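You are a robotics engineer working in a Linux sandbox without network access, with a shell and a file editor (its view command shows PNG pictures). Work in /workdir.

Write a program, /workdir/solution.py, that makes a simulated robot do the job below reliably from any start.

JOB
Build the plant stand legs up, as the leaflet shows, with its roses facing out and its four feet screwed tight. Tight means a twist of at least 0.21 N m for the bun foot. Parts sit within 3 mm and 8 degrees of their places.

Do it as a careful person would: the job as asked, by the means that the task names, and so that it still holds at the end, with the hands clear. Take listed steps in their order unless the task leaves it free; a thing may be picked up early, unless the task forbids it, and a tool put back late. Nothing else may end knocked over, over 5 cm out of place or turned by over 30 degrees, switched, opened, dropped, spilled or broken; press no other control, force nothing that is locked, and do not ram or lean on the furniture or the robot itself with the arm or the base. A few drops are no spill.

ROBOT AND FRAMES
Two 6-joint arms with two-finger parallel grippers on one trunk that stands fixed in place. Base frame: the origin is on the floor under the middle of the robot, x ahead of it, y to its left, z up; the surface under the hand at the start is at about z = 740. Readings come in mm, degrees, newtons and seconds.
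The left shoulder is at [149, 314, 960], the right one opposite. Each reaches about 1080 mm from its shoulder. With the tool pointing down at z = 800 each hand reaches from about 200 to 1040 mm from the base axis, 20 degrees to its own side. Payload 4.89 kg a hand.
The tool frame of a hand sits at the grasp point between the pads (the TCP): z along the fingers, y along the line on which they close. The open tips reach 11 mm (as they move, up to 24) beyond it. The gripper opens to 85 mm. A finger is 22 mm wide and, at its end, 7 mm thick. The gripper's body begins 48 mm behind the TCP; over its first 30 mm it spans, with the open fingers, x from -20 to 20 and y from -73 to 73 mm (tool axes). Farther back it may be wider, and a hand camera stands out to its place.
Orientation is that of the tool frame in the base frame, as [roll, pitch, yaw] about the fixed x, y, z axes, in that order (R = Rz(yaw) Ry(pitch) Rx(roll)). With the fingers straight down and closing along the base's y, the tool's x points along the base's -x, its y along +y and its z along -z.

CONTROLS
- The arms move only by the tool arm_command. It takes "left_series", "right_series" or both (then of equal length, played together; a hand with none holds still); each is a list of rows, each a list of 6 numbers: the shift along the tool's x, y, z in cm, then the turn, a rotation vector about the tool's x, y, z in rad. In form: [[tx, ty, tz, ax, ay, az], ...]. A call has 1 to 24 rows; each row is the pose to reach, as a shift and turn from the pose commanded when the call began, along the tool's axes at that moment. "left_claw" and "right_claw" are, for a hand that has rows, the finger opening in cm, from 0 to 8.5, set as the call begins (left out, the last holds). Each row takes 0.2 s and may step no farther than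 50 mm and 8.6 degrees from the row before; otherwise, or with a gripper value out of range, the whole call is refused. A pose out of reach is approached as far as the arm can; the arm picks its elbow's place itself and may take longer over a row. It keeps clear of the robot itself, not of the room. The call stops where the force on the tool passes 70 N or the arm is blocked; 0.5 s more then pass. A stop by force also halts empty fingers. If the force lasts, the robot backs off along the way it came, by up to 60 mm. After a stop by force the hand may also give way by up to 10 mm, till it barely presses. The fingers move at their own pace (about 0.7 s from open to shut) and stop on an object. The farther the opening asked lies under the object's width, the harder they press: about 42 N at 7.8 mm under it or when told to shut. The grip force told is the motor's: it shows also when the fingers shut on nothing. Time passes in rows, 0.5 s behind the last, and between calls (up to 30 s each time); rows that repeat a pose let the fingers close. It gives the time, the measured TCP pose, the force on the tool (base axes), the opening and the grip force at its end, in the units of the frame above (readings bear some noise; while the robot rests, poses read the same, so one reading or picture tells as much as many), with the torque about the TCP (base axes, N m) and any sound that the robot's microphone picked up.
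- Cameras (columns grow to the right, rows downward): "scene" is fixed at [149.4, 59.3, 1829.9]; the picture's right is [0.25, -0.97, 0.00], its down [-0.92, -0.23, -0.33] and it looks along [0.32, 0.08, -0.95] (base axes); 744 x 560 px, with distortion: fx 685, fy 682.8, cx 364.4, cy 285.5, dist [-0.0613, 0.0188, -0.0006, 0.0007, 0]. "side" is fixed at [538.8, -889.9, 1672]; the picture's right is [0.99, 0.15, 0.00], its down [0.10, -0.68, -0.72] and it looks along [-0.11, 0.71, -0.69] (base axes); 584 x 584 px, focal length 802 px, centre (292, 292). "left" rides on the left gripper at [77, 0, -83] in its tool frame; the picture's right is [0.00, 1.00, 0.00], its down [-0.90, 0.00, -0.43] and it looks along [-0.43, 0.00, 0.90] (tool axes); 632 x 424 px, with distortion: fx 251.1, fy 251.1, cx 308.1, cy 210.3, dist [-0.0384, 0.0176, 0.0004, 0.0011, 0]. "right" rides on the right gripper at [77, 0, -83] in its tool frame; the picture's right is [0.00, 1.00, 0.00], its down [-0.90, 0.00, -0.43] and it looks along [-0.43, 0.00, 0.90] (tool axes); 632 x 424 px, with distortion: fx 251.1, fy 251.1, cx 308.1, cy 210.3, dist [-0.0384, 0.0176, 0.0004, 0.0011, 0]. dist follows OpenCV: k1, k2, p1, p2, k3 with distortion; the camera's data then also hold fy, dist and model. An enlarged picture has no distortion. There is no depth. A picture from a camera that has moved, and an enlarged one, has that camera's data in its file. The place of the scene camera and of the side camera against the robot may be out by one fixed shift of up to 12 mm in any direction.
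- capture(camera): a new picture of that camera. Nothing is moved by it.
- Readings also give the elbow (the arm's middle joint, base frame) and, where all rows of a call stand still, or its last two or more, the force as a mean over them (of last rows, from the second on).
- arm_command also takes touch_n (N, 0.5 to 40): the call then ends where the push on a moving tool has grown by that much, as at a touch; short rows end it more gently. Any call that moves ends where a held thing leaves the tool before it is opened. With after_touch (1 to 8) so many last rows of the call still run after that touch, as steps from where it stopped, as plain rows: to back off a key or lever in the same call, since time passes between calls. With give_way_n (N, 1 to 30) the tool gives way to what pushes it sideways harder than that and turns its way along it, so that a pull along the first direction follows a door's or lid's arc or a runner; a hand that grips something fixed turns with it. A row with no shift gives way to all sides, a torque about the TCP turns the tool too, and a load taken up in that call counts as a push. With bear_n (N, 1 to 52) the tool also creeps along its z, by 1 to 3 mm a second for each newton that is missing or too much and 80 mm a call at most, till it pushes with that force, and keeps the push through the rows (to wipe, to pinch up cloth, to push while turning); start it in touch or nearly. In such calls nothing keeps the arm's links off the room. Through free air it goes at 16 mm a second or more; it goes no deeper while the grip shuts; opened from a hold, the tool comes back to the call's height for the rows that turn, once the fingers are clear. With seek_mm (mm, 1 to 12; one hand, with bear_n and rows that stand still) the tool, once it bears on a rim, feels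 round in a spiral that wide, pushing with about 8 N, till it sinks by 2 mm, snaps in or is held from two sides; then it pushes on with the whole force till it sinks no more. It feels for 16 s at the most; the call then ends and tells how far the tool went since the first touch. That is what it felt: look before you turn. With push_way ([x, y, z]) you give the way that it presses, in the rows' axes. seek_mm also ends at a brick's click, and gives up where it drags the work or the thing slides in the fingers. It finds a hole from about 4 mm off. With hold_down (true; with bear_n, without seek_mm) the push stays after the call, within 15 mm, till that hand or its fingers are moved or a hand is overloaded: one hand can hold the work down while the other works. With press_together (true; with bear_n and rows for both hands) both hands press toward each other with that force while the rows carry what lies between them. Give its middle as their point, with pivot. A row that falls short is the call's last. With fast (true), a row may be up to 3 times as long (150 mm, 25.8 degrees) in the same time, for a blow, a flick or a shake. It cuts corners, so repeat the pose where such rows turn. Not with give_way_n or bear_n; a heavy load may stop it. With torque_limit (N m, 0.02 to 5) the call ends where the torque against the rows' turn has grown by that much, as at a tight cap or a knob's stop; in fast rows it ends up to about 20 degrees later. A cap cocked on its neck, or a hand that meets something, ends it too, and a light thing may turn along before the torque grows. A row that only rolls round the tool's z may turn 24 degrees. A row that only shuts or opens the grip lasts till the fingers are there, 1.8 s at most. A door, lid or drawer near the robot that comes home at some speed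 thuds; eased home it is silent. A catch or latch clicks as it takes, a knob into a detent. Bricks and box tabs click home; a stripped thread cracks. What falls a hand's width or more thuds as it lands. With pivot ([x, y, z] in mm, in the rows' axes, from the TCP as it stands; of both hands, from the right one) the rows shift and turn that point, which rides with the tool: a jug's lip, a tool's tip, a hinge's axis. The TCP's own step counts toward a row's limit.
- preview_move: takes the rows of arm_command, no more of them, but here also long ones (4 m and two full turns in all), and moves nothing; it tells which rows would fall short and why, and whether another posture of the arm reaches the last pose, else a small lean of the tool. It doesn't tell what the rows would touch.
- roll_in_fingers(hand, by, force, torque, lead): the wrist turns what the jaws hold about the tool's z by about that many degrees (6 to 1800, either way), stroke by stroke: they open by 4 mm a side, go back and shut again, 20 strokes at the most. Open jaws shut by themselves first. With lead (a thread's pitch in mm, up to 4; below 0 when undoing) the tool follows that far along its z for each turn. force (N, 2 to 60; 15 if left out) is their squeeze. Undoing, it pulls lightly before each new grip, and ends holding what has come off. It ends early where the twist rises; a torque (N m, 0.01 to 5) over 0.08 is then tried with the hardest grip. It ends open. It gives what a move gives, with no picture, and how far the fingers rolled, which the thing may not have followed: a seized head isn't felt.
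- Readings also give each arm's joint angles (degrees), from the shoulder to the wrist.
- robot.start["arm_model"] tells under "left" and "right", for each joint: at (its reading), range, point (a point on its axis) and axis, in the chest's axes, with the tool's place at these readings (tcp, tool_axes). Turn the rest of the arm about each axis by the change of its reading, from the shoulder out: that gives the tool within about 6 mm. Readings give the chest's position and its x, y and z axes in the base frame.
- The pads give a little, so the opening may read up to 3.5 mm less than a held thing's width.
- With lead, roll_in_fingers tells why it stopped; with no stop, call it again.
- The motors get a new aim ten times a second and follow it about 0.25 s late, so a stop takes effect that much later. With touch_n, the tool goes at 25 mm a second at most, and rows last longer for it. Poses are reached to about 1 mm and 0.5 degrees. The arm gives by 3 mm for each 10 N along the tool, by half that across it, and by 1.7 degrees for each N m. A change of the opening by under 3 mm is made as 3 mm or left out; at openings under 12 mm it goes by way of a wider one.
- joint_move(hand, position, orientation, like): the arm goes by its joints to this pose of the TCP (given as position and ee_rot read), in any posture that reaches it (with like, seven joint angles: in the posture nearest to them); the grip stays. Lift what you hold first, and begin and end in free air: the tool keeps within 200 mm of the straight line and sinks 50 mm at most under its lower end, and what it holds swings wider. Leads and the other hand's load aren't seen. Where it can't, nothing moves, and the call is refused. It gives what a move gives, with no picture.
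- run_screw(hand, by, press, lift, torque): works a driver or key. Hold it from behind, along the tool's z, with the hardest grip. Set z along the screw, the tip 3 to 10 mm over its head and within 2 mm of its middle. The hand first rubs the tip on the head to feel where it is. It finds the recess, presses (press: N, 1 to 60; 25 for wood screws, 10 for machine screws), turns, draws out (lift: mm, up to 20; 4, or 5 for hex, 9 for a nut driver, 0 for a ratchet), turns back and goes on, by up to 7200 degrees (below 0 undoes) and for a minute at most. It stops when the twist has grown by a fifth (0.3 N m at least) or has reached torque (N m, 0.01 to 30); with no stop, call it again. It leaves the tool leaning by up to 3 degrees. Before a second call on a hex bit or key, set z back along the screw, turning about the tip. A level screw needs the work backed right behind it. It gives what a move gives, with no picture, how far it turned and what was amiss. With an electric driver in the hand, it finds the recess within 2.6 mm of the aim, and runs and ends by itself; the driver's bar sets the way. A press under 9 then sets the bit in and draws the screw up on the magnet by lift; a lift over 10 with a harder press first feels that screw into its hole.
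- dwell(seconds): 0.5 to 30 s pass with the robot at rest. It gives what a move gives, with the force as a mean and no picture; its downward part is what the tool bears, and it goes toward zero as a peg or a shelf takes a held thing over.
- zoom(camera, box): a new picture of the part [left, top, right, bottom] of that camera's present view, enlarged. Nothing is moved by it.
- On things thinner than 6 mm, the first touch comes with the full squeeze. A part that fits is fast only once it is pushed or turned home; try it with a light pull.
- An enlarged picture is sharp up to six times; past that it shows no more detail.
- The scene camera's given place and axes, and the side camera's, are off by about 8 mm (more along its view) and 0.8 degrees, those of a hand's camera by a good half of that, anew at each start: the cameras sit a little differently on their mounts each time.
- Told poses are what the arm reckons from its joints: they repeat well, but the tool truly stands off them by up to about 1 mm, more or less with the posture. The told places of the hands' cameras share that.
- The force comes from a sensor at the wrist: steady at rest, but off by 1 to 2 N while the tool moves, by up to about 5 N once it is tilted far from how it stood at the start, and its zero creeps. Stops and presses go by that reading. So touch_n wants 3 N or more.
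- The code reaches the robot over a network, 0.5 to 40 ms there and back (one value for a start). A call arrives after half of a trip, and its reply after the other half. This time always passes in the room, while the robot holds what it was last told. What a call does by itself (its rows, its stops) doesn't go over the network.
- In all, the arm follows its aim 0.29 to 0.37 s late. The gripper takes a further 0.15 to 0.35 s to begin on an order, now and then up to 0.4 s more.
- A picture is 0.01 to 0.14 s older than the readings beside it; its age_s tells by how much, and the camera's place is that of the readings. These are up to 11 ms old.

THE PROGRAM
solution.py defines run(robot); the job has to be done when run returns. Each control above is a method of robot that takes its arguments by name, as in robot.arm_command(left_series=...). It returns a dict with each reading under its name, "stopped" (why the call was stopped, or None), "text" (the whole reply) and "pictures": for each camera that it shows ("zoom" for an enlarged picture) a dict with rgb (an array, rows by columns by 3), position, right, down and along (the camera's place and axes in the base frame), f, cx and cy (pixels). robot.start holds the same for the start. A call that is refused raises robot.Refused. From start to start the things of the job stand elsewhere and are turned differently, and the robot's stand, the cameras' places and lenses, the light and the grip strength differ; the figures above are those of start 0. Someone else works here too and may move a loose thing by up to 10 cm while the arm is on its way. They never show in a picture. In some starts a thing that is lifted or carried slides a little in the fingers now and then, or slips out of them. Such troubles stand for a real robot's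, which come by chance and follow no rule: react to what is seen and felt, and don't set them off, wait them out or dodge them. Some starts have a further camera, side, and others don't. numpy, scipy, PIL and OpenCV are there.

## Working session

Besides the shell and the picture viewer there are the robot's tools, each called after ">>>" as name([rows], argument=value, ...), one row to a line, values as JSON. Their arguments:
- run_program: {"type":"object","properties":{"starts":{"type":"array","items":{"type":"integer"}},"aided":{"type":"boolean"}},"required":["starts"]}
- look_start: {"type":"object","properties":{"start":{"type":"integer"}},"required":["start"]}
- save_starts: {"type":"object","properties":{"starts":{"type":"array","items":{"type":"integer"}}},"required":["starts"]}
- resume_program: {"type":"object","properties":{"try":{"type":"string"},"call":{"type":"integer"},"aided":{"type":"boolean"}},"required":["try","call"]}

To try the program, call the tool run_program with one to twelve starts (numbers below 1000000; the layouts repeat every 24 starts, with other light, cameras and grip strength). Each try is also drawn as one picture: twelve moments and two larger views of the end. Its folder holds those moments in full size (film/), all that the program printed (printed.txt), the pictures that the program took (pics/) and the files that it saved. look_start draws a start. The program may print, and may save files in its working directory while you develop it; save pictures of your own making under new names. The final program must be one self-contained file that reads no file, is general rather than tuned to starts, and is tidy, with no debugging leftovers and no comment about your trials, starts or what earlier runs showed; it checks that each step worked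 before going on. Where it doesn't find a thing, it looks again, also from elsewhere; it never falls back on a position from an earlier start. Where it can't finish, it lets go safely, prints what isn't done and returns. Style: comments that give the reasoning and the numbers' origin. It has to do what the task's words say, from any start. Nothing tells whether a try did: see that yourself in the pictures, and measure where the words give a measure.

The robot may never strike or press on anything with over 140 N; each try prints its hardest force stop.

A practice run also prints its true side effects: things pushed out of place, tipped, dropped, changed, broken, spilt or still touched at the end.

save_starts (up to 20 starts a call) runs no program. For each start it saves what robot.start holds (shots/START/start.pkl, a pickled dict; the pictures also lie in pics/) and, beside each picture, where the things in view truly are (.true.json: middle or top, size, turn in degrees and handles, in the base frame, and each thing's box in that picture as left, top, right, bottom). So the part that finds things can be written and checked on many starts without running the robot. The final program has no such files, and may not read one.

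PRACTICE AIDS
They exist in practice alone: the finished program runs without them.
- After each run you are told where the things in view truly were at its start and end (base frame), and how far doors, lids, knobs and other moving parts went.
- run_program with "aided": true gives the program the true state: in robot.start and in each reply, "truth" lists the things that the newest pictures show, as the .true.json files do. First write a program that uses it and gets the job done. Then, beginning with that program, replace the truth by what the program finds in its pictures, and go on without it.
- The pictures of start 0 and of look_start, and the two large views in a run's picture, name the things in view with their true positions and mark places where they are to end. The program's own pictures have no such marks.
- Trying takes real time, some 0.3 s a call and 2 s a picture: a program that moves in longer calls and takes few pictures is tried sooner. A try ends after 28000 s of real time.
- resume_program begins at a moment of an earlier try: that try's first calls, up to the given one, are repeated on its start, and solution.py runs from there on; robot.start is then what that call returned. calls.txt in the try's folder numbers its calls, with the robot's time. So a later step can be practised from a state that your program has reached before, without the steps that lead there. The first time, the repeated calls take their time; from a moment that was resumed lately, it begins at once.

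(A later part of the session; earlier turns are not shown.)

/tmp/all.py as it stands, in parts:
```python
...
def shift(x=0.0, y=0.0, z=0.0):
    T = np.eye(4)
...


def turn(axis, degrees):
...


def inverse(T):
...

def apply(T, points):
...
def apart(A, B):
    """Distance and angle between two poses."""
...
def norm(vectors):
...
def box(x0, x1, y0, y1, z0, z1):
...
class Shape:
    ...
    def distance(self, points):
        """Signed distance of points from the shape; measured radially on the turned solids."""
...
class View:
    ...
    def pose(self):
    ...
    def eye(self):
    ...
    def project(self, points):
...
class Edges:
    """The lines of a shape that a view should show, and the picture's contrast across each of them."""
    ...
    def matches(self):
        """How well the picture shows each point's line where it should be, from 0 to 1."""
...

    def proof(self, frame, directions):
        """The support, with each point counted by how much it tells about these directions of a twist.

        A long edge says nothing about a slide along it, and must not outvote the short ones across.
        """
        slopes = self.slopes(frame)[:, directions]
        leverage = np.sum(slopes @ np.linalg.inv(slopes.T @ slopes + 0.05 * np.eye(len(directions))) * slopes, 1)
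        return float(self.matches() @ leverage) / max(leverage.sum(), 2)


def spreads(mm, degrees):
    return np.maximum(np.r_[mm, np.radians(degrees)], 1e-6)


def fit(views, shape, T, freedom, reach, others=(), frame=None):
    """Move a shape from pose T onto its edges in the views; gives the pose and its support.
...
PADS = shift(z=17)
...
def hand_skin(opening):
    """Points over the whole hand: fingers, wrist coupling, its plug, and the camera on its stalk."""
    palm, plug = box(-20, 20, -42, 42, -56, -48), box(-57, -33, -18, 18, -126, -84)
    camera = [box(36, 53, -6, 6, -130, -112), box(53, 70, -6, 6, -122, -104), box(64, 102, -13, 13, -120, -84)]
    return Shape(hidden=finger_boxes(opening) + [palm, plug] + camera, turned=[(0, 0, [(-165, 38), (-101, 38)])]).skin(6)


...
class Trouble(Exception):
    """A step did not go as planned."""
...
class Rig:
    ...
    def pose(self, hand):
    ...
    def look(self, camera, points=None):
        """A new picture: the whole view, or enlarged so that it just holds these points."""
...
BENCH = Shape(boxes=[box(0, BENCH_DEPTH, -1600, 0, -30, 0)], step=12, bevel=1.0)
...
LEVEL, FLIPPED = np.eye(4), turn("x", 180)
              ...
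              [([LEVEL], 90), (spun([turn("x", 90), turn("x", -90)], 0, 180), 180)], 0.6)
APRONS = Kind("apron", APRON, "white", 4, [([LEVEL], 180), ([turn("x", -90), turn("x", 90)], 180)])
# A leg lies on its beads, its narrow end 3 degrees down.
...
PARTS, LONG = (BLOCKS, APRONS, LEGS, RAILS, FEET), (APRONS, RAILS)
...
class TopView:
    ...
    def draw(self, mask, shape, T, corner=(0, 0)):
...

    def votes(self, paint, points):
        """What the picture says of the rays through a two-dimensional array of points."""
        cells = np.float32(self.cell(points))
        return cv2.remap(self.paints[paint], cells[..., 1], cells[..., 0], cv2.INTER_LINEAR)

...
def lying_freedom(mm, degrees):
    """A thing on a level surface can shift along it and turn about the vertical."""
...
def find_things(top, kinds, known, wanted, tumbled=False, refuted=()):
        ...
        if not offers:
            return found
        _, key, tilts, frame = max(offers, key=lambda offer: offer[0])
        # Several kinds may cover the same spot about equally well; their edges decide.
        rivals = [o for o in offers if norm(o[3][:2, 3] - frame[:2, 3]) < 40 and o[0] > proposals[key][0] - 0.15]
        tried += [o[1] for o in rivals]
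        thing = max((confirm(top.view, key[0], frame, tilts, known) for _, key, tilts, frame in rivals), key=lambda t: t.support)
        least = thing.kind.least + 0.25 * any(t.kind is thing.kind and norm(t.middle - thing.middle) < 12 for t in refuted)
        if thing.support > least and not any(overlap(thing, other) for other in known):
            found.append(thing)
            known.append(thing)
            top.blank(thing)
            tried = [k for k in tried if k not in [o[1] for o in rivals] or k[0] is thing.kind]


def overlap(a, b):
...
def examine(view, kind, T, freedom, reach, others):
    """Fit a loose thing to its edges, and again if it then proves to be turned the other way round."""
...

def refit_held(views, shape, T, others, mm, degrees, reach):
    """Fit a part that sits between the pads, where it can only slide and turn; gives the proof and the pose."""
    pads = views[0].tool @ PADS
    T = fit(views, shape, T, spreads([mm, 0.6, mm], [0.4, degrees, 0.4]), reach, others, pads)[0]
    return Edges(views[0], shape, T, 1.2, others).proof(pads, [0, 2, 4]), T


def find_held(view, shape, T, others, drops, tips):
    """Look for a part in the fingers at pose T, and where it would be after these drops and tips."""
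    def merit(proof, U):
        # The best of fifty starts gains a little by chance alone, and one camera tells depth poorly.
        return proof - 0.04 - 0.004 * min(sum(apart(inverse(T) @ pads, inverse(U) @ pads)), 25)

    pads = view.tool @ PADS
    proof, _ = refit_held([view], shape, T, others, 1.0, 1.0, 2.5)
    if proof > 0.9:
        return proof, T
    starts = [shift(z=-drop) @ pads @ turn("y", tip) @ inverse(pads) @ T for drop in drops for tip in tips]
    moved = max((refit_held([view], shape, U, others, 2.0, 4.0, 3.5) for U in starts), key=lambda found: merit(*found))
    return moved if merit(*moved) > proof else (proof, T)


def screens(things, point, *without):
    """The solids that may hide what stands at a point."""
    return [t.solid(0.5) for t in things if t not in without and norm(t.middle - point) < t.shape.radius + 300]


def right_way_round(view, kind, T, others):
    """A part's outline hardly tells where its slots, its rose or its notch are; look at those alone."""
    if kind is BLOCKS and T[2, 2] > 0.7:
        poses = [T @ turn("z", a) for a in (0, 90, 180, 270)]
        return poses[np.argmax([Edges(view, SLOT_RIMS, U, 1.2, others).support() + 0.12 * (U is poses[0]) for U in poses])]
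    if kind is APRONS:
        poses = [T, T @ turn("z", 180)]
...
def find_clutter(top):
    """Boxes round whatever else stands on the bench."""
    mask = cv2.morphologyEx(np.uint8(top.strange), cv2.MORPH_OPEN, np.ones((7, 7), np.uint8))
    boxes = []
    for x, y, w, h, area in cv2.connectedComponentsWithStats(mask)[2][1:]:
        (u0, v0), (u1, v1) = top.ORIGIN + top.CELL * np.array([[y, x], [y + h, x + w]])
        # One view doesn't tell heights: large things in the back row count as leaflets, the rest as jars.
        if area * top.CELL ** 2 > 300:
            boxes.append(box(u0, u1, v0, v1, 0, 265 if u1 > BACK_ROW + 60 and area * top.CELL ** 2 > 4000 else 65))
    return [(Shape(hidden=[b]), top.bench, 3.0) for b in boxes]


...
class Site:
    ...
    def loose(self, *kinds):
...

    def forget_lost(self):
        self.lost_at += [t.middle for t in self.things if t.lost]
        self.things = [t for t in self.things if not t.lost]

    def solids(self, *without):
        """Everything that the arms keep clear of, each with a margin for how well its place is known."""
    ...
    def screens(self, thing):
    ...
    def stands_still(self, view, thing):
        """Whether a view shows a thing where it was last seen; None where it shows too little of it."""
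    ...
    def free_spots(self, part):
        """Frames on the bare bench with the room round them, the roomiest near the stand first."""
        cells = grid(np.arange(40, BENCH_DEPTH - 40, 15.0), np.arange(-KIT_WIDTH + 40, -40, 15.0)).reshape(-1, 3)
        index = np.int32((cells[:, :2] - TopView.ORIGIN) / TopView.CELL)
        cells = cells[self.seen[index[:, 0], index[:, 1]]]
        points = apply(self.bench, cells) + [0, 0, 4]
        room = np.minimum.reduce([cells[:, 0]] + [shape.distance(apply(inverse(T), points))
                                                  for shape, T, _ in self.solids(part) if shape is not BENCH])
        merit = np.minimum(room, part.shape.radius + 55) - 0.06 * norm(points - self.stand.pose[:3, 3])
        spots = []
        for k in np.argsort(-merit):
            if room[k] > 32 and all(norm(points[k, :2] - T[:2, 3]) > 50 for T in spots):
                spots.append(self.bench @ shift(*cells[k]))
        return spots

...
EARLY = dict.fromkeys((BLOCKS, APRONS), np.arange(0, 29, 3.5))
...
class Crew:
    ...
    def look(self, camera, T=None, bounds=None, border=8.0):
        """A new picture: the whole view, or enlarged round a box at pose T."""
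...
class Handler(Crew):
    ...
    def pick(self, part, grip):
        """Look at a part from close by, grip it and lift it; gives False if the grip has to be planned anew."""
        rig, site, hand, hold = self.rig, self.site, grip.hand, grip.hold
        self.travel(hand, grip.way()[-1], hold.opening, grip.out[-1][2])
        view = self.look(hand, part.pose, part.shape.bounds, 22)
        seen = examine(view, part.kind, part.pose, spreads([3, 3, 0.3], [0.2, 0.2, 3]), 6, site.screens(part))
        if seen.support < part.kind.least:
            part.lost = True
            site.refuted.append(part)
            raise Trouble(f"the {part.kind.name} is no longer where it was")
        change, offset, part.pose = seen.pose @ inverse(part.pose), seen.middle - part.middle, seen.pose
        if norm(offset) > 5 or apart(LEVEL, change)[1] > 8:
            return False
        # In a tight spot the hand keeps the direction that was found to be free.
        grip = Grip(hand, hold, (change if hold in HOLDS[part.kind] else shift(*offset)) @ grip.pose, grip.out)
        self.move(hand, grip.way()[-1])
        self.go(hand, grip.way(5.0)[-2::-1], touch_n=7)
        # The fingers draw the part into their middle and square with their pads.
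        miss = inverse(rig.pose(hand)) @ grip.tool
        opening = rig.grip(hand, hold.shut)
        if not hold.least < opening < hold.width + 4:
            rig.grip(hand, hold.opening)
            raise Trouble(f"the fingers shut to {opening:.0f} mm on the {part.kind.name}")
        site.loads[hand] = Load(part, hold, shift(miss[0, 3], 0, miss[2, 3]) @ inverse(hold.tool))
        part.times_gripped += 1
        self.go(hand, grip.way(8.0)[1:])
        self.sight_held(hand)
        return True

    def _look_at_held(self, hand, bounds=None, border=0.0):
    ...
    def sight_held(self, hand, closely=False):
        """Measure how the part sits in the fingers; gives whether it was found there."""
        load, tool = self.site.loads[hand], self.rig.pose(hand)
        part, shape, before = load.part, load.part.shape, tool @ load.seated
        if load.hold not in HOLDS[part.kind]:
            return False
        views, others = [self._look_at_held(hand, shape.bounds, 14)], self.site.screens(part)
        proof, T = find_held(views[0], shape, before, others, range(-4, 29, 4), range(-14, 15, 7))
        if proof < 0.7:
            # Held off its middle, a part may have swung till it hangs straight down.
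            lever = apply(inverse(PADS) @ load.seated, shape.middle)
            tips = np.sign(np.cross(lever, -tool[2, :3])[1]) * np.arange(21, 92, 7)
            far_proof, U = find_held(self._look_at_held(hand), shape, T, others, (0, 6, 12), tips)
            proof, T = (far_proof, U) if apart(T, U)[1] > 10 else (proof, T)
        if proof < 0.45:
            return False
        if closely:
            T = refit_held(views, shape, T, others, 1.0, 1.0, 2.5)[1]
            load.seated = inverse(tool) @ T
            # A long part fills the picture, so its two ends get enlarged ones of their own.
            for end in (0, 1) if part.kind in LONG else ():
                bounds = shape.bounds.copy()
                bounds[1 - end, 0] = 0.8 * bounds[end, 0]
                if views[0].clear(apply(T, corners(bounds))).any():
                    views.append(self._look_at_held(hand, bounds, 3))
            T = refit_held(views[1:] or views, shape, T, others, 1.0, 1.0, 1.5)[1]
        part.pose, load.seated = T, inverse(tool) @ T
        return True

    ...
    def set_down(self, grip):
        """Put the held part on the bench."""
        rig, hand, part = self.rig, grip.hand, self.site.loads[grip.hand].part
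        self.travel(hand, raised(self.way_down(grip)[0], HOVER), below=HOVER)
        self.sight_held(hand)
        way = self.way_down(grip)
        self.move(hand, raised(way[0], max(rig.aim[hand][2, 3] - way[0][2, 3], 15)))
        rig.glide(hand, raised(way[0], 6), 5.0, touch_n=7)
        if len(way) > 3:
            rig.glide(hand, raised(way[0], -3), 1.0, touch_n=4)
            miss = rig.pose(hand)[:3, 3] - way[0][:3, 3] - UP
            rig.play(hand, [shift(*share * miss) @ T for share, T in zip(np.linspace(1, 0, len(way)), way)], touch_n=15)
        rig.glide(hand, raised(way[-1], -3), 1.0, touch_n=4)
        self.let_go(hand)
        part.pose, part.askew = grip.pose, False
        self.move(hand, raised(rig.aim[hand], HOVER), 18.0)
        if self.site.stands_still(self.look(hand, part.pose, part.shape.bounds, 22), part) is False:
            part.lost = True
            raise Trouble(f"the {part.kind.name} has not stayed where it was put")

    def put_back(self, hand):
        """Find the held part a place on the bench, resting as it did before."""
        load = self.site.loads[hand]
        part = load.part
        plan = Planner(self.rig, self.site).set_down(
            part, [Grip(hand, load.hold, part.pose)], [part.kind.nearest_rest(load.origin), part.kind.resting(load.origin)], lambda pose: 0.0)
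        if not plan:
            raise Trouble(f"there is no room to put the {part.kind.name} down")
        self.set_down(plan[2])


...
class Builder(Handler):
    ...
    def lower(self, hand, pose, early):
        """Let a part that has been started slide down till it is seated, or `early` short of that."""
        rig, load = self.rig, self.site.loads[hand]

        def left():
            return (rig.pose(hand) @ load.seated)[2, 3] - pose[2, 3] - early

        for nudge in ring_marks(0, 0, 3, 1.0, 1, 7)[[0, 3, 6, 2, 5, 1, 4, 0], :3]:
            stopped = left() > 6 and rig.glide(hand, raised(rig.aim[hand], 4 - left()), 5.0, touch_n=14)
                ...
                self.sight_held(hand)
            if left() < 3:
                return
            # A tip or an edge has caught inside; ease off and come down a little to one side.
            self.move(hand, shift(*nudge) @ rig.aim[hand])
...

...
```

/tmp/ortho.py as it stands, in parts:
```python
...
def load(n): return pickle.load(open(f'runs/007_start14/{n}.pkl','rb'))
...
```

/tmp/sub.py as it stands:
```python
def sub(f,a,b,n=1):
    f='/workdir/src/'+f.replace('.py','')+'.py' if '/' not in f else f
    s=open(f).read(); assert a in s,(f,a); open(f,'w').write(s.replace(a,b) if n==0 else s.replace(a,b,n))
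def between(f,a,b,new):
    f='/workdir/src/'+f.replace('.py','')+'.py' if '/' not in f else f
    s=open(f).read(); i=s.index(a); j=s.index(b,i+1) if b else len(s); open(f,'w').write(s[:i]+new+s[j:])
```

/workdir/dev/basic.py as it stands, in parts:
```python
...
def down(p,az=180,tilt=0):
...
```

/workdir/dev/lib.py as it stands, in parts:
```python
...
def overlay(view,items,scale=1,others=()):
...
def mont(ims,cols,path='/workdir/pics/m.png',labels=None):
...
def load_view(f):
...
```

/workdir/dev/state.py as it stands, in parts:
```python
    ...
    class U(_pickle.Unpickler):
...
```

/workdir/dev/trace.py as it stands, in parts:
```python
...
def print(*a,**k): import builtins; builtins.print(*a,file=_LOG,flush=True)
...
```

```bash
cd /workdir; cat > /tmp/e1.py <<'EOF'
exec(open('/tmp/sub.py').read())
between('30_vision','    def proof(self','def spreads','''    def lengths(self, view):
        """How many pixels of line the picture should show, and how many it does."""
        uv = view.project(self.points)
        spacing = (norm(uv[:, None] - uv) + 40 * np.eye(len(uv))).min(1, initial=40)
        return spacing.sum(), spacing @ self.matches()


''')
between('65_survey','def refit_held','def screens','''def refit_held(views, shape, T, others, mm, degrees, reach):
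    """Fit a part that sits between the pads, where it can only slide and turn."""
    return fit(views, shape, T, spreads([mm, 0.6, mm], [0.4, degrees, 0.4]), reach, others, views[0].tool @ PADS)[0]


def find_held(view, shape, T, others, drops, tips):
    """Look for a part in the fingers at pose T, and where it would be after these drops and tips.

    Gives the share of its lines that show, and its pose.
    """
    def lines(U):
        return Edges(view, shape, U, 1.2, others).lengths(view)

    def merit(U):
        # Nearly half of a wrong pose's lines meet some edge by chance; a pose that hides its lines proves nothing.
        due, shown = lines(U)
        *sideways, rise = ((U @ inverse(T) @ pads) - pads)[:3, 3]
        drop, tip = max(-rise, 0), apart(T, U)[1]
        # A part slides down, not up or sideways, and it tips only as it slides.
        doubt = 0.03 * tip / (1 + 0.4 * drop) + 0.02 * (norm(np.array(sideways)) + max(rise, 0)) + 0.002 * drop
        return (shown - 0.45 * due) / max(expected, 100) - min(doubt, 0.14) + 0.04 * (U is unmoved)

    pads = view.tool @ PADS
    unmoved = best = refit_held([view], shape, T, others, 1.0, 1.0, 2.5)
    expected, shown = lines(unmoved)
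    if shown < 0.9 * max(expected, 100):
        starts = (shift(z=-drop) @ pads @ turn("y", tip) @ inverse(pads) @ T for drop in drops for tip in tips)
        best = max([unmoved] + [refit_held([view], shape, U, others, 2.0, 4.0, 3.5) for U in starts], key=merit)
    due, shown = lines(best)
    return shown / max(due, 100), best


''')
between('85_work','        proof, T = find_held(views[0]','        if closely:','''        support, T = find_held(views[0], shape, before, others, range(-4, 29, 4), range(-21, 22, 7))
        if support < 0.75 and part.kind in LONG:
            # Held off its middle, a long part may have swung till it hangs straight down.
            lever = apply(inverse(PADS) @ load.seated, shape.middle)
            tips = np.sign(np.cross(lever, -tool[2, :3])[1]) * np.arange(0, 92, 7)
            swung = find_held(self._look_at_held(hand), shape, T, others, (0, 6, 12), tips)
            support, T = swung if apart(T, swung[1])[1] > 10 else (support, T)
        if support < 0.55:
            return False
''')
sub('85_work','others, 1.0, 1.0, 2.5)[1]','others, 1.0, 1.0, 2.5)')
sub('85_work','others, 1.0, 1.0, 1.5)[1]','others, 1.0, 1.0, 1.5)')
EOF
python3 /tmp/e1.py; python3 dev/build.py; cat dev/lib.py | head -60
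cat > /tmp/hf.py <<'EOF'
exec(open('/workdir/dev/lib.py').read())
I=pickle.load(open('/tmp/hb.pkl','rb')); part=int(sys.argv[1])
I=[e for e in I if not e['whole']]
rng=np.random.default_rng(5)
keep=[e for e in I if norm(e['off'])>3.5 or rng.random()<0.3]
out=[]; t0=time.time()
for e in keep[part::2]:
    v=load_view(e['f']); shape=globals()[e['name']]; T=v.tool@e['taken']; pads=v.tool@PADS
    t1=time.time(); s,U=find_held(v,shape,T,v.others,range(-4,29,4),range(-21,22,7))
    d=(e['t']['centre']-apply(U,shape.middle))@pads[:3,:3]
    tilt=np.degrees(np.arccos(np.clip(U[2,2],-1,1))); a=abs(min(tilt,180-tilt)-min(e['tilt'],180-e['tilt'])) if e['tilt0']<30 or e['tilt0']>150 else abs(tilt-e['tilt'])
    out.append((e['run'][:3]+'_'+e['run'][-2:],e['n'],e['name'],round(s,2),round(np.hypot(d[0],d[2]),1),round(a,1),round(norm(e['off']),1),e['tilt'],round(time.time()-t1,1)))
    if time.time()-t0>540: break
pickle.dump(out,open(f'/tmp/hf{part}.pkl','wb')); print(len(out),len(keep[part::2]),time.time()-t0)
EOF
export OMP_NUM_THREADS=1; python3 /tmp/hf.py 0 & python3 /tmp/hf.py 1; wait
python3 - <<'EOF'
import pickle,numpy as np
o=pickle.load(open('/tmp/hf0.pkl','rb'))+pickle.load(open('/tmp/hf1.pkl','rb'))
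for r in sorted(o):
    if r[4]>3.3 or r[5]>2.6 or r[3]<0.62: print(*r)
print(len(o),np.mean([r[-1] for r in o]),np.mean([r[-1]<0.3 for r in o]))
EOF
```

```text
2665 lines
import glob,os,sys,pickle,time,json
def source(upto='99'):
    return ''.join(open(f).read() for f in sorted(glob.glob('/workdir/src/*.py')) if os.path.basename(f)[:2]<=upto)
exec(compile(source(),'all','exec'))
open('/tmp/all.py','w').write(source())
from PIL import Image, ImageDraw
def overlay(view,items,scale=1,others=()):
    im=Image.fromarray(np.clip(view.rgb,0,255).astype(np.uint8)); im=im.resize((int(im.width*scale),int(im.height*scale)),Image.BICUBIC); d=ImageDraw.Draw(im)
    for shape,T in items:
        e=Edges(view,shape,T,1.2,others); off,cl=e.nearest(0.4)
        ok=(np.abs(off)<np.maximum(.55,.8*e.pixel))&(cl>0)
        for (u,v),o in zip((view.project(e.points)+.5)*scale,ok): d.ellipse([u-1,v-1,u+.5,v+.5],fill=(0,200,0) if o else (255,0,0))
    return im
def mont(ims,cols,path='/workdir/pics/m.png',labels=None):
    w=max(i.width for i in ims); h=max(i.height for i in ims)
    M=Image.new('RGB',(w*cols,h*((len(ims)+cols-1)//cols)))
    for k,i in enumerate(ims):
        if labels: ImageDraw.Draw(i).text((3,3),str(labels[k]),fill=(255,0,0))
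        M.paste(i,((k%cols)*w,(k//cols)*h))
    M.save(path)
def plane(view,T,ra,rb,s,grid=10,ax=(0,1)):
    A,B=np.meshgrid(np.arange(ra[0],ra[1],1/s)+.5/s,np.arange(rb[0],rb[1],1/s)+.5/s); X=np.zeros(A.shape+(3,)); X[...,ax[0]]=A; X[...,ax[1]]=B
    im=Image.fromarray(np.clip(view.colours(apply(T,X)),0,255).astype(np.uint8)); d=ImageDraw.Draw(im,'RGBA')
    for x in np.arange(np.ceil(ra[0]/grid)*grid,ra[1],grid):
        d.line([((x-ra[0])*s,0),((x-ra[0])*s,im.height)],fill=(255,0,0,70)); d.text(((x-ra[0])*s+1,1),'%g'%x,fill=(255,0,0))
    for y in np.arange(np.ceil(rb[0]/grid)*grid,rb[1],grid):
        d.line([(0,(y-rb[0])*s),(im.width,(y-rb[0])*s)],fill=(255,0,0,70)); d.text((1,(y-rb[0])*s+1),'%g'%y,fill=(255,0,0))
    return im
np.set_printoptions(suppress=True,precision=2,linewidth=160)
from scipy.spatial import cKDTree
def dimfit(groups,make,P,free,poses,mounts,cams=(),spreadseq=(1.0,.7,.5,.4,.3,.3,.3),zfree=.3,others=(),tilt=1e-6):
    """groups: list of (views sharing one slack, [pose index...]); make(**P)->Shape"""
    P=dict(P); nv=len(groups); cams=list(cams)
    iD=0; iC=len(free); iV=iC+6*len(cams); iT=iV+6*nv; N=iT+6*len(poses)
    doubt=np.r_[[2.]*len(free),np.tile(spreads([5]*3,[1]*3),len(cams)),np.tile(spreads([.2]*3,[.03]*3),nv),np.tile(spreads([20,20,zfree],[tilt,tilt,20]),len(poses))]
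    total=np.zeros(N)
    for sp in spreadseq:
        S=make(**P); Sd=[make(**{**P,k:P[k]+.01}) for k in free]
        H=np.diag(doubt**-2); g=-total/doubt**2; res=[]
        for gi,(vs,idx) in enumerate(groups):
            for v in vs:
                for j in idx:
                    T=poses[j]; e=Edges(v,S,T,2.5*sp,others)
                    if not len(e.points): continue
                    o,w=e.equations(sp); J=np.zeros((len(o),N)); eye=apply(inverse(T),v.eye)
                    for k,s in enumerate(Sd):
                        q=apply(T,s.lines(eye)[0]); d,i=cKDTree(q).query(e.points); J[:,k]=np.where(d<.05,np.sum((q[i]-e.points)*e.across,1)/.01,0)
                    J[:,iV+6*gi:iV+6*gi+6]=-e.slopes(v.pose)
                    if v.camera in cams: k=iC+6*cams.index(v.camera); J[:,k:k+6]=-e.slopes(v.pose)
                    J[:,iT+6*j:iT+6*j+6]=e.slopes(shift(*T[:3,3]))
                    H+=J.T@(J*w[:,None]); g+=J.T@(o*w); res+=list(o[w>1])
        st=np.linalg.solve(H,g); total+=st
        for k,n in enumerate(free): P[n]+=st[k]
        for k,c in enumerate(cams): mounts[c]=mounts[c]@from_twist(st[iC+6*k:iC+6*k+6])
        for gi,(vs,idx) in enumerate(groups):
            for v in vs: v.slack=v.slack@from_twist(st[iV+6*gi:iV+6*gi+6])
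        for j in range(len(poses)):
            F=shift(*poses[j][:3,3]); poses[j]=F@from_twist(st[iT+6*j:iT+6*j+6])@inverse(F)@poses[j]
    sd=np.sqrt(np.diag(np.linalg.inv(H)))
    print({k:'%.2f+-%.2f'%(P[k],sd[i]) for i,k in enumerate(free)},'rms %.3f'%np.std(res),len(res))
96 96 78.49343276023865
95 95 82.38225030899048
023_24 561 LEG 0.58 1.8 1.5 1.8 2 1.7
023_24 861 LEG 0.61 0.9 0.6 1.0 1 1.6
023_30 675 FOOT 0.92 3.2 4.9 9.7 10 1.0
023_31 438 LEG 0.61 0.9 0.5 1.9 1 1.5
023_39 88 BLOCK 0.93 26.1 33.6 57.5 59 1.2
023_41 498 LEG 0.51 0.9 1.4 2.1 2 1.6
023_42 45 BLOCK 0.99 3.1 10.5 18.6 19 1.4
030_24 256 APRON 0.68 27.0 43.4 41.8 64 1.1
030_24 303 APRON 0.68 32.8 89.0 48.3 90 1.0
030_45 538 LEG 0.87 2.8 3.2 1.8 0 1.4
191 0.8282722513089005 0.39267015706806285
```

```bash
cd /workdir; sed -i 's/if support < 0.55:/if support < 0.5:/' src/85_work.py; cat > /tmp/hg.py <<'EOF'
exec(open('/workdir/dev/lib.py').read())
I=pickle.load(open('/tmp/hb.pkl','rb'))
for i,e in enumerate(I):
    if not e['whole'] or e['name'] not in('APRON','RAIL'): continue
    v=load_view(e['f']); shape=globals()[e['name']]; T=v.tool@e['taken']; pads=v.tool@PADS
    z=load_view(I[i-1]['f']); s0,T0=find_held(z,shape,T,z.others,range(-4,29,4),range(-21,22,7))
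    lever = apply(inverse(PADS) @ e['taken'], shape.middle)
    tips = np.sign(np.cross(lever, -v.tool[2, :3])[1]) * np.arange(0, 92, 7)
    s,U=find_held(v,shape,T0,v.others,(0,6,12),tips)
    tl=lambda U:round(np.degrees(np.arccos(np.clip(U[2,2],-1,1))))
    print(e['run'],e['n'],e['name'],'near %.2f'%s0,tl(T0),'far %.2f'%s,tl(U),'true',e['tilt'],(e['t']['centre']-apply(U,shape.middle)).round())
EOF
OMP_NUM_THREADS=1 python3 /tmp/hg.py; python3 dev/raw.py 023_39:88 023_42:45 030_24:256,303 o
```

```text
023_start31 309 APRON near 0.73 1 far 0.64 1 true 1 [ 1. -1.  0.]
023_start31 470 RAIL near 0.62 0 far 0.60 0 true 0 [ 1. -1.  0.]
030_start32 286 APRON near 0.86 0 far 0.88 1 true 0 [-0.  2.  0.]
030_start32 293 APRON near 0.62 62 far 0.53 62 true 62 [-0.  2. -1.]
030_start42 175 APRON near 0.72 0 far 0.64 0 true 0 [ 1.  1. -0.]
030_start45 385 APRON near 0.68 0 far 0.64 0 true 0 [-1. -0. -1.]
030_start45 407 APRON near 0.71 1 far 0.66 1 true 0 [-1. -0. -2.]
```

View /workdir/pics/m.png

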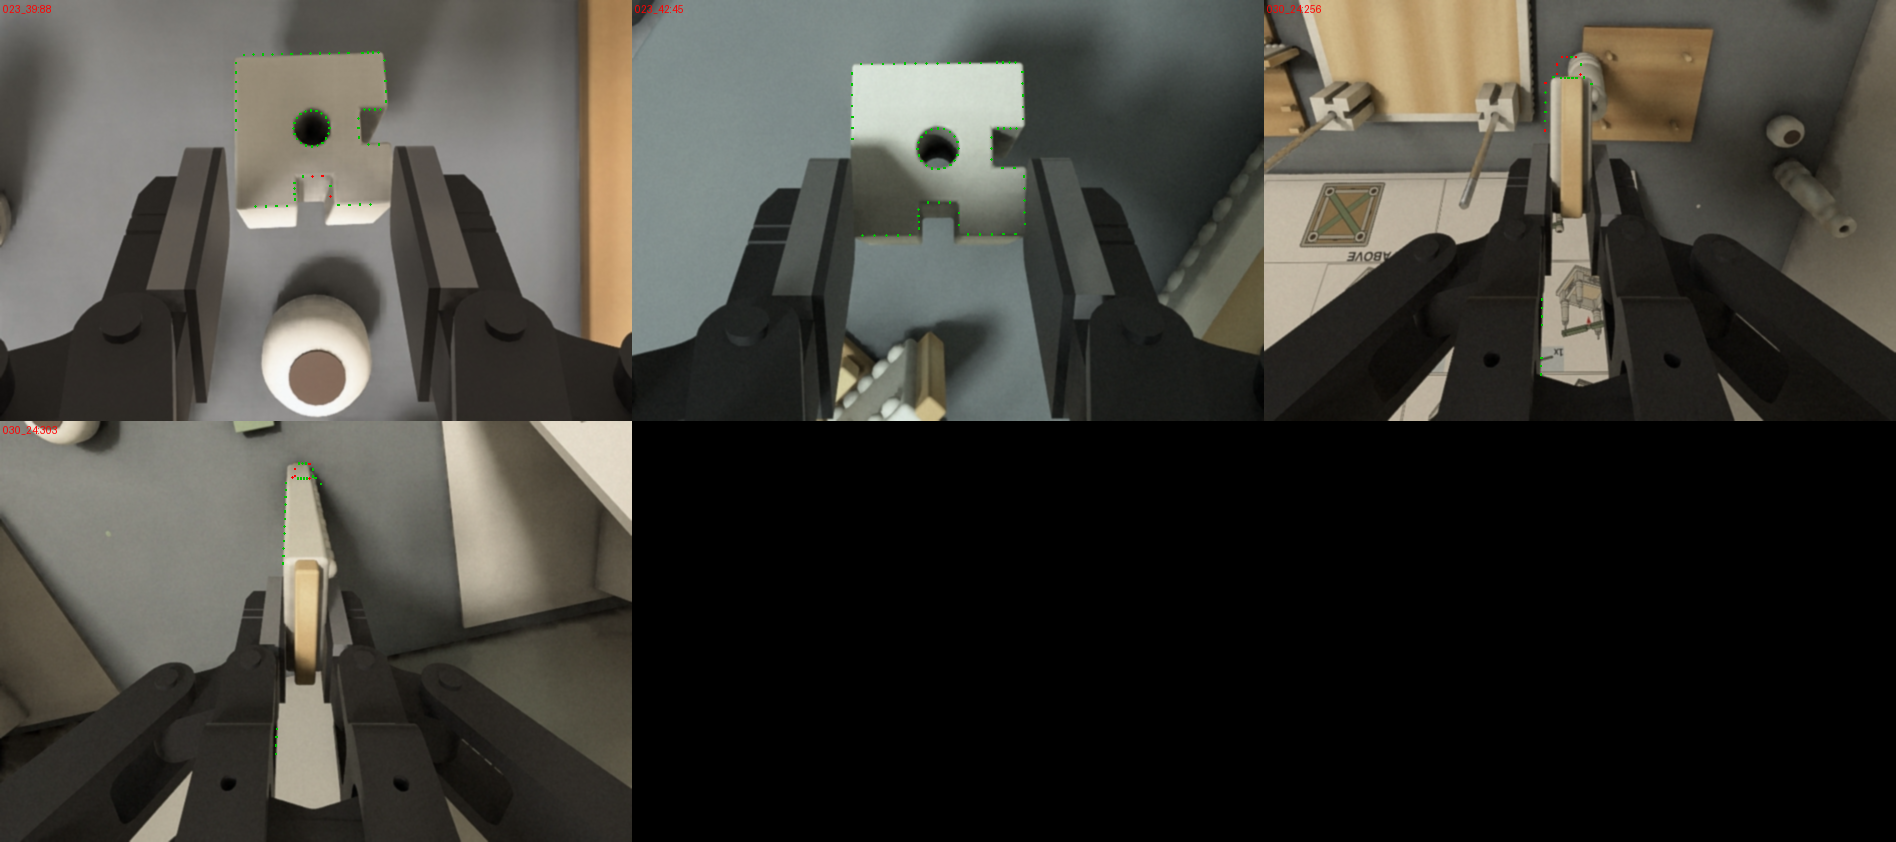

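```bash
cd /workdir; cat > /tmp/hg.py <<'EOF'
exec(open('/workdir/dev/lib.py').read())
I=pickle.load(open('/tmp/hb.pkl','rb')); ims=[]
for i,e in enumerate(I):
    if not (e['run']=='030_start24' and e['n'] in(256,303) or e['run']=='030_start32' and e['n'] in (292,293)): continue
    v=load_view(e['f']); shape=globals()[e['name']]; T=v.tool@e['taken']; pads=v.tool@PADS
    s0,T0=find_held(v,shape,T,v.others,range(-4,29,4),range(-21,22,7))
    lever = apply(inverse(PADS) @ e['taken'], shape.middle)
    tips = np.sign(np.cross(lever, -v.tool[2, :3])[1]) * np.arange(0, 92, 7)
    for P in (T0,T):
        s,U=find_held(v,shape,P,v.others,(0,6,12),tips)
        tl=lambda U:round(np.degrees(np.arccos(np.clip(U[2,2],-1,1))))
        print(e['run'],e['n'],e['name'],'near %.2f'%s0,tl(T0),'far %.2f'%s,tl(U),'true',e['tilt'],(e['t']['centre']-apply(U,shape.middle)).round(),Edges(v,shape,U,1.2,v.others).lengths(v),Edges(v,shape,T,1.2,v.others).lengths(v), 'true mid in pads',apply(inverse(pads),e['t']['centre']).round(),lever.round())
    ims.append(overlay(v,[(shape,U)],1,v.others))
mont(ims,2)
EOF
OMP_NUM_THREADS=1 python3 /tmp/hg.py
```

```text
030_start24 256 APRON near 0.68 21 far 0.68 21 true 64 [-20.  -0. -19.] (np.float64(488.0106384884693), np.float64(329.45184365279465)) (np.float64(453.1885414650221), np.float64(150.9139669894832)) true mid in pads [-5.  2. 38.] [-22.   2.  -0.]
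030_start24 256 APRON near 0.68 21 far 0.92 49 true 64 [-12.  -1.  -9.] (np.float64(320.79423116772847), np.float64(296.57873888015763)) (np.float64(453.1885414650221), np.float64(150.9139669894832)) true mid in pads [-5.  2. 38.] [-22.   2.  -0.]
030_start24 303 APRON near 0.68 1 far 0.64 1 true 90 [-31.   8.  -9.] (np.float64(438.3756047356478), np.float64(282.4293166569248)) (np.float64(427.88131145281716), np.float64(77.05395420767198)) true mid in pads [13.  1. 33.] [-22.   2.  -0.]
030_start24 303 APRON near 0.68 1 far 0.84 72 true 90 [-21.   5.   0.] (np.float64(331.9905891947658), np.float64(278.6783595988586)) (np.float64(427.88131145281716), np.float64(77.05395420767198)) true mid in pads [13.  1. 33.] [-22.   2.  -0.]
030_start32 292 APRON near 0.64 62 far 0.64 62 true 62 [ 0.  2. -1.] (np.float64(391.35977925009223), np.float64(248.8729332185239)) (np.float64(400.9726248999254), np.float64(150.61017745826538)) true mid in pads [-22.   2.   1.] [-23.   1.   1.]
030_start32 292 APRON near 0.64 62 far 0.64 62 true 62 [ 0.  2. -1.] (np.float64(392.437701755507), np.float64(249.80590433387485)) (np.float64(400.9726248999254), np.float64(150.61017745826538)) true mid in pads [-22.   2.   1.] [-23.   1.   1.]
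030_start32 293 APRON near 0.56 62 far 0.56 61 true 62 [ 0.  2. -1.] (np.float64(202.77418991567637), np.float64(113.09560999202385)) (np.float64(201.64398138269436), np.float64(102.61793943619934)) true mid in pads [-22.   2.   1.] [-23.   1.   1.]
030_start32 293 APRON near 0.56 62 far 0.56 62 true 62 [ 0.  2. -1.] (np.float64(202.39646297695018), np.float64(112.88669953044771)) (np.float64(201.64398138269436), np.float64(102.61793943619934)) true mid in pads [-22.   2.   1.] [-23.   1.   1.]
```

View /workdir/pics/m.png

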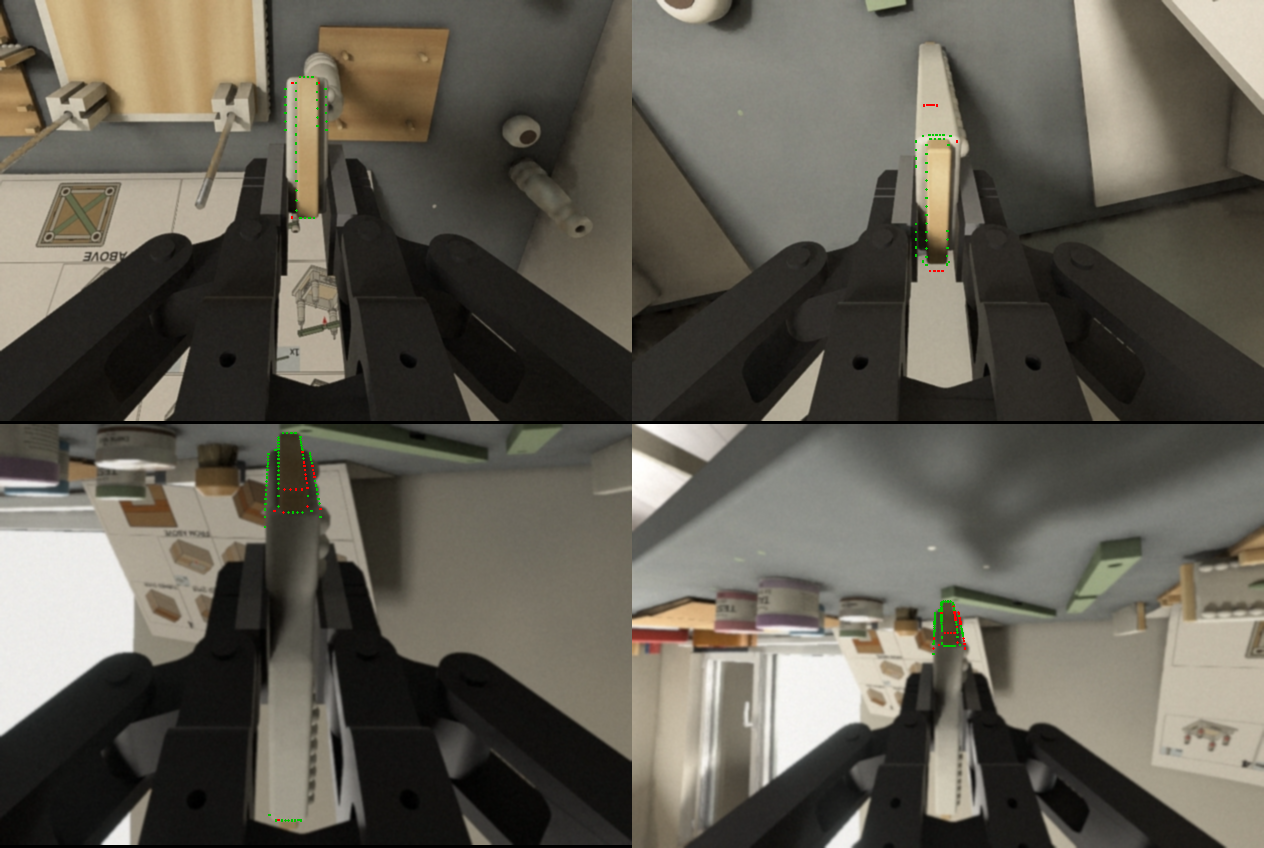

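```bash
cd /workdir; cat > /tmp/e2.py <<'EOF'
exec(open('/tmp/sub.py').read())
sub('85_work','''np.arange(0, 92, 7)
            swung = find_held(self._look_at_held(hand), shape, T, others, (0, 6, 12), tips)
            support, T = swung if apart(T, swung[1])[1] > 10 else (support, T)''','''np.arange(0, 99, 7)
            swung = find_held(self._look_at_held(hand), shape, before, others, range(0, 29, 7), tips)
            support, T = swung if apart(before, swung[1])[1] > 15 else (support, T)''')
sub('40_arm','box(36, 53, -6, 6, -130, -112)','box(36, 53, -6, 6, -130, -107)')
sub('90_build','''            if left() < 3:
                return
''','''            if left() < 3 or left() + early < EARLY.get(load.part.kind, [0])[-1]:
                return
''')
sub('90_build','''till it is seated, or `early` short of that."""''','''till it is `early` short of its seat, or can go on alone."""''')
sub('85_work','''        if self.site.stands_still(self.look(hand, part.pose, part.shape.bounds, 22), part) is False:
            part.lost = True
            raise Trouble(f"the {part.kind.name} has not stayed where it was put")
''','''        view = self.look(hand, part.pose, part.shape.bounds, 22)
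        if self.site.stands_still(view, part) is False:
            seen = examine(view, part.kind, part.pose, lying_freedom(6, 6), 14, self.site.screens(part))
            part.pose, part.lost = seen.pose, seen.support < part.kind.least + 0.1
            if part.lost:
                raise Trouble(f"the {part.kind.name} has not stayed where it was put")
''')
sub('70_site','''        room = np.minimum.reduce([cells[:, 0]] + [shape.distance(apply(inverse(T), points))
                                                  for shape, T, _ in self.solids(part) if shape is not BENCH])''','''        # What rolls off the front edge is lost for good, so that edge counts as nearer than it is.
        room = np.minimum.reduce([0.6 * cells[:, 0]] + [shape.distance(apply(inverse(T), points))
                                                        for shape, T, _ in self.solids(part) if shape is not BENCH])''')
sub('65_survey','''[([LEVEL], 180), ([turn("x", -90), turn("x", 90)], 180)])''','''[([LEVEL], 180), ([turn("x", -90), turn("x", 90)], 180), ([turn("y", 90)], 180)])''')
sub('65_survey','''    def votes(self, paint, points):''','''    def bears_out(self, thing):
        """Whether a thing's outline is filled with its paint, and that paint doesn't go on round it."""
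        inside = self.draw(np.zeros(self.seen.shape, np.uint8), thing.shape, thing.pose)
        rim = cv2.dilate(inside, np.ones((9, 9), np.uint8)) > cv2.dilate(inside, np.ones((5, 5), np.uint8))
        paint = self.paints[thing.kind.paint]
        return paint[inside > 0].sum() > 0.1 * inside.sum() and np.sum(paint[rim] > 0.2) < 0.2 * rim.sum()

    def votes(self, paint, points):''')
sub('65_survey','''        if thing.support > least and not any(overlap(thing, other) for other in known):''','''        painted = thing.kind not in PARTS or top.bears_out(thing)
        if thing.support > least and painted and not any(overlap(thing, other) for other in known):''')
sub('65_survey','np.uint8(top.strange), cv2.MORPH_OPEN, np.ones((7, 7), np.uint8))','np.uint8(top.strange), cv2.MORPH_OPEN, cv2.getStructuringElement(cv2.MORPH_ELLIPSE, (5, 5)))')
sub('90_build','''        if not plan:
            raise Trouble(f"no hand''','''        if not plan:
            for part in site.loose(kind):
                site.refute(part)
            raise Trouble(f"no hand''')
sub('85_work','''            part.lost = True
            site.refuted.append(part)
''','''            site.refute(part)
''')
sub('70_site','''    def forget_lost(self):''','''    def refute(self, part):
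        """Have a part looked for anew, and believe in it at this place only if it shows clearly."""
        part.lost = True
        self.refuted.append(part)

    def forget_lost(self):''')
EOF
python3 /tmp/e2.py; python3 dev/build.py; sed -i 's/(0,6,12)/range(0,29,7)/; s/for P in (T0,T)/for P in (T,)/; s/arange(0, 92, 7)/arange(0,99,7)/' /tmp/hg.py; OMP_NUM_THREADS=1 python3 /tmp/hg.py | cut -c1-110; cat /tmp/fs.py; cat /tmp/vs.py; sed -n 60,200p dev/lib.py
```

```text
2683 lines
030_start24 256 APRON near 0.68 21 far 0.95 65 true 64 [-2. -1.  8.] (np.float64(403.6462654537295), np.float6
030_start24 303 APRON near 0.68 1 far 0.93 72 true 90 [-23.   5.   5.] (np.float64(352.58926471763107), np.flo
030_start32 292 APRON near 0.64 62 far 0.64 62 true 62 [ 0.  2. -1.] (np.float64(392.437701755507), np.float64
030_start32 293 APRON near 0.56 62 far 0.56 62 true 62 [ 0.  2. -1.] (np.float64(202.39646297695018), np.float
import sys; sys.path.insert(0,'/workdir/dev')
import lib
from lib import *; from lib import _load
G=lib.source.__globals__
def cover(top,thing,paints):
    inside=top.draw(np.zeros(top.seen.shape,np.uint8),thing.shape,thing.pose)
    near=cv2.dilate(inside,np.ones((5,5),np.uint8)); rim=cv2.dilate(inside,np.ones((9,9),np.uint8))-near
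    p=paints[thing.kind.paint]; cells=top.cell(apply(thing.pose,thing.kind.skin))
    return p[inside>0].mean() if inside.any() else -1,np.mean(p[rim>0]>0.2) if rim.any() else 1,np.mean(top.seen[inside>0]) if inside.any() else 0
out=[]
fs=[f for r in ('030*','023*') for f in sorted(glob.glob(f'/workdir/runs/{r}/v*_mosaic.pkl'))]
last=None; keep=[]
for f in fs:
    r=f.split('/')[-2]; keep+=[f]*(sum(k.split('/')[-2]==r for k in keep)<2)
for f in keep[int(sys.argv[1])::2]:
    run=f.split('/')[-2]; n=int(os.path.basename(f)[1:5]); v=load_view(f)
    sf=[s for s in sorted(glob.glob(f'/workdir/runs/{run}/state*.pkl')) if int(s[-8:-4])>=n]
    if not sf: continue
    try: b=_load(open(sf[0],'rb').read())[0]
    except Exception as e: print(e); continue
    site=b.site; top=TopView(v,site.bench); true=site.loose(*PARTS); known=[t for t in site.things if t not in true and t.kind not in PARTS or t.seat is not None]
    for t in known: top.blank(t)
    cf=G['confirm']; cands=[]
    def conf(view,kind,*a):
        t=cf(view,kind,*a); cands.append((t,cover(top,t,top.paints))); return t
    G['confirm']=conf
    found=find_things(top,PARTS,known,{k:9 for k in PARTS},True)
    G['confirm']=cf
    for t,c in cands:
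        if t in found:
            ok=any(u.kind is t.kind and norm(u.middle-t.middle)<6 and u.support>0.6 for u in true)
            out.append((run,n,t.kind.name,ok,t.support,*c,apply(inverse(site.bench),t.middle).round()))
pickle.dump(out,open(f'/tmp/fs{sys.argv[1]}.pkl','wb'))
# vs.py RUN mosaicN stateN ...: laid-flat mosaic with the things of a later state drawn in
import sys; sys.path.insert(0,'/workdir/dev')
from lib import *; from lib import _load
ims=[];labels=[]
for a in sys.argv[1:]:
    run,n=a.split(':'); run=run.replace('_','_start'); n=int(n)
    f=[f for f in sorted(glob.glob(f'/workdir/runs/{run}/v*_mosaic.pkl')) if int(os.path.basename(f)[1:5])<=n][-1]; v=load_view(f)
    sf=[f for f in sorted(glob.glob(f'/workdir/runs/{run}/state*.pkl')) if int(f[-8:-4])>=n][0]; b=_load(open(sf,'rb').read())[0]
    B=b.site.bench; top=TopView(v,B); im=Image.fromarray(np.uint8(np.clip(v.colours(apply(B,grid(np.arange(-30,630,1.5),np.arange(-1000,30,1.5)))),0,255))); d=ImageDraw.Draw(im)
    for t in b.site.loose(*PARTS):
        for piece in t.shape.pieces[:2]:
            h=cv2.convexHull(np.float32(top.cell(apply(t.pose,piece))[:,::-1]))[:,0]; d.line([tuple(p) for p in np.vstack([h,h[:1]])],fill=(255,0,0))
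        d.text(tuple(top.cell(t.middle)[::-1]+8),'%s%d'%(t.kind.name.split()[-1][0],100*t.support),fill=(255,255,0))
    ims.append(im); labels.append(a)
mont(ims,min(len(ims),2),labels=labels)
    print({k:'%.2f+-%.2f'%(P[k],sd[i]) for i,k in enumerate(free)},'rms %.3f'%np.std(res),len(res))
    return P
def mosaics():
    out={}
    for f in sorted(glob.glob('/workdir/runs/*/mosaic.pkl')):
        out[int(f.split('start')[1].split('/')[0])]=f
    return dict(sorted(out.items()))
def truth(s):
    f=glob.glob(f'/workdir/shots/{s%24}/pics/*scene*.true.json')
    return json.load(open(f[0]))['things'] if f else []
class Fake:
    def __init__(s,st): s.start=st
def rig_for(s,reading=None):
    rig=Rig(Fake(pickle.load(open(f'/workdir/shots/{s%24}/start.pkl','rb'))))
    if reading: rig.reading.update(reading)
    return rig
def load_mosaic(s):
    d=pickle.load(open(mosaics()[s],'rb')); rig=rig_for(s,d['reading']); m=d['mosaic']
    if 'open' not in m: m['open']=cv2.erode((m['rgb'].max(-1)>0).astype(np.uint8),np.ones((9,9),np.uint8))
    return rig,rig._view('scene',d['scene']),rig._view('scene',m)
def load_view(f):
    d=pickle.load(open(f,'rb')); raw=dict(d['raw']); raw['rgb']=cv2.imdecode(d['jpg'],1); h,w=raw['rgb'].shape[:2]
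    raw['open']=np.unpackbits(raw['open'])[:h*w].reshape(h,w); v=View(d['camera'],raw,d['mounts']); v.tool=d['tool']; v.d=d
    if 'others' in d: v.others=[(globals()[n],T,m) for n,T,m in d['others']]
    return v
def load_site(f):
    d=pickle.load(open(f,'rb')); s=int(f.split('start')[1].split('/')[0].split('_')[0]); rig=rig_for(s,d['reading']); rig.mounts.update(d['mounts'])
    site=Site(d["bench"],rig.loads); site.doubt=0; site.seen=d['seen']; site.clutter=[(Shape(hidden=b),T,m) for b,T,m in d['clutter']]
    K={k.name:k for k in (TOP,PEGS,RACKS,SHEET)+PARTS}
    for n,T,seat,sup in d['things']: t=Thing(K[n],T,sup); t.seat=seat; site.things.append(t)
    return rig,site
def show(files,cols=3,scale=1,path='/workdir/pics/m.png'):
    """fit files; those of one picture are drawn together"""
    by={}
    for f in files: by.setdefault(f.rsplit('_',1)[0],[]).append(f)
    ims=[]
    for k,fs in by.items():
        vs=[load_view(f) for f in fs]; ims.append(overlay(vs[0],[(globals()[f.rsplit('_',1)[1][:-4].split('.')[0]],v.d['T']) for f,v in zip(fs,vs) if 'T' in v.d],scale))
    mont(ims,cols,path,labels=[k.split('/')[-1] for k in by])
exec(open('/workdir/dev/state.py').read())
def state(run,n=None):
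    fs=sorted(glob.glob(f'/workdir/runs/{run.rstrip("/")}/state*.pkl')); f=fs[0] if n is None else fs[-1] if n<0 else [f for f in fs if int(f[-8:-4])<=n][-1]
    return _load(open(f,'rb').read())[0]
def full(run,n):
    f=[f for f in sorted(glob.glob(f'/workdir/runs/{run}/state*.pkl')) if int(f[-8:-4])<=n][-1]
    return _load(open(f,'rb').read())
def nm(shape): return next((n for n,v in globals().items() if v is shape),'?')
```

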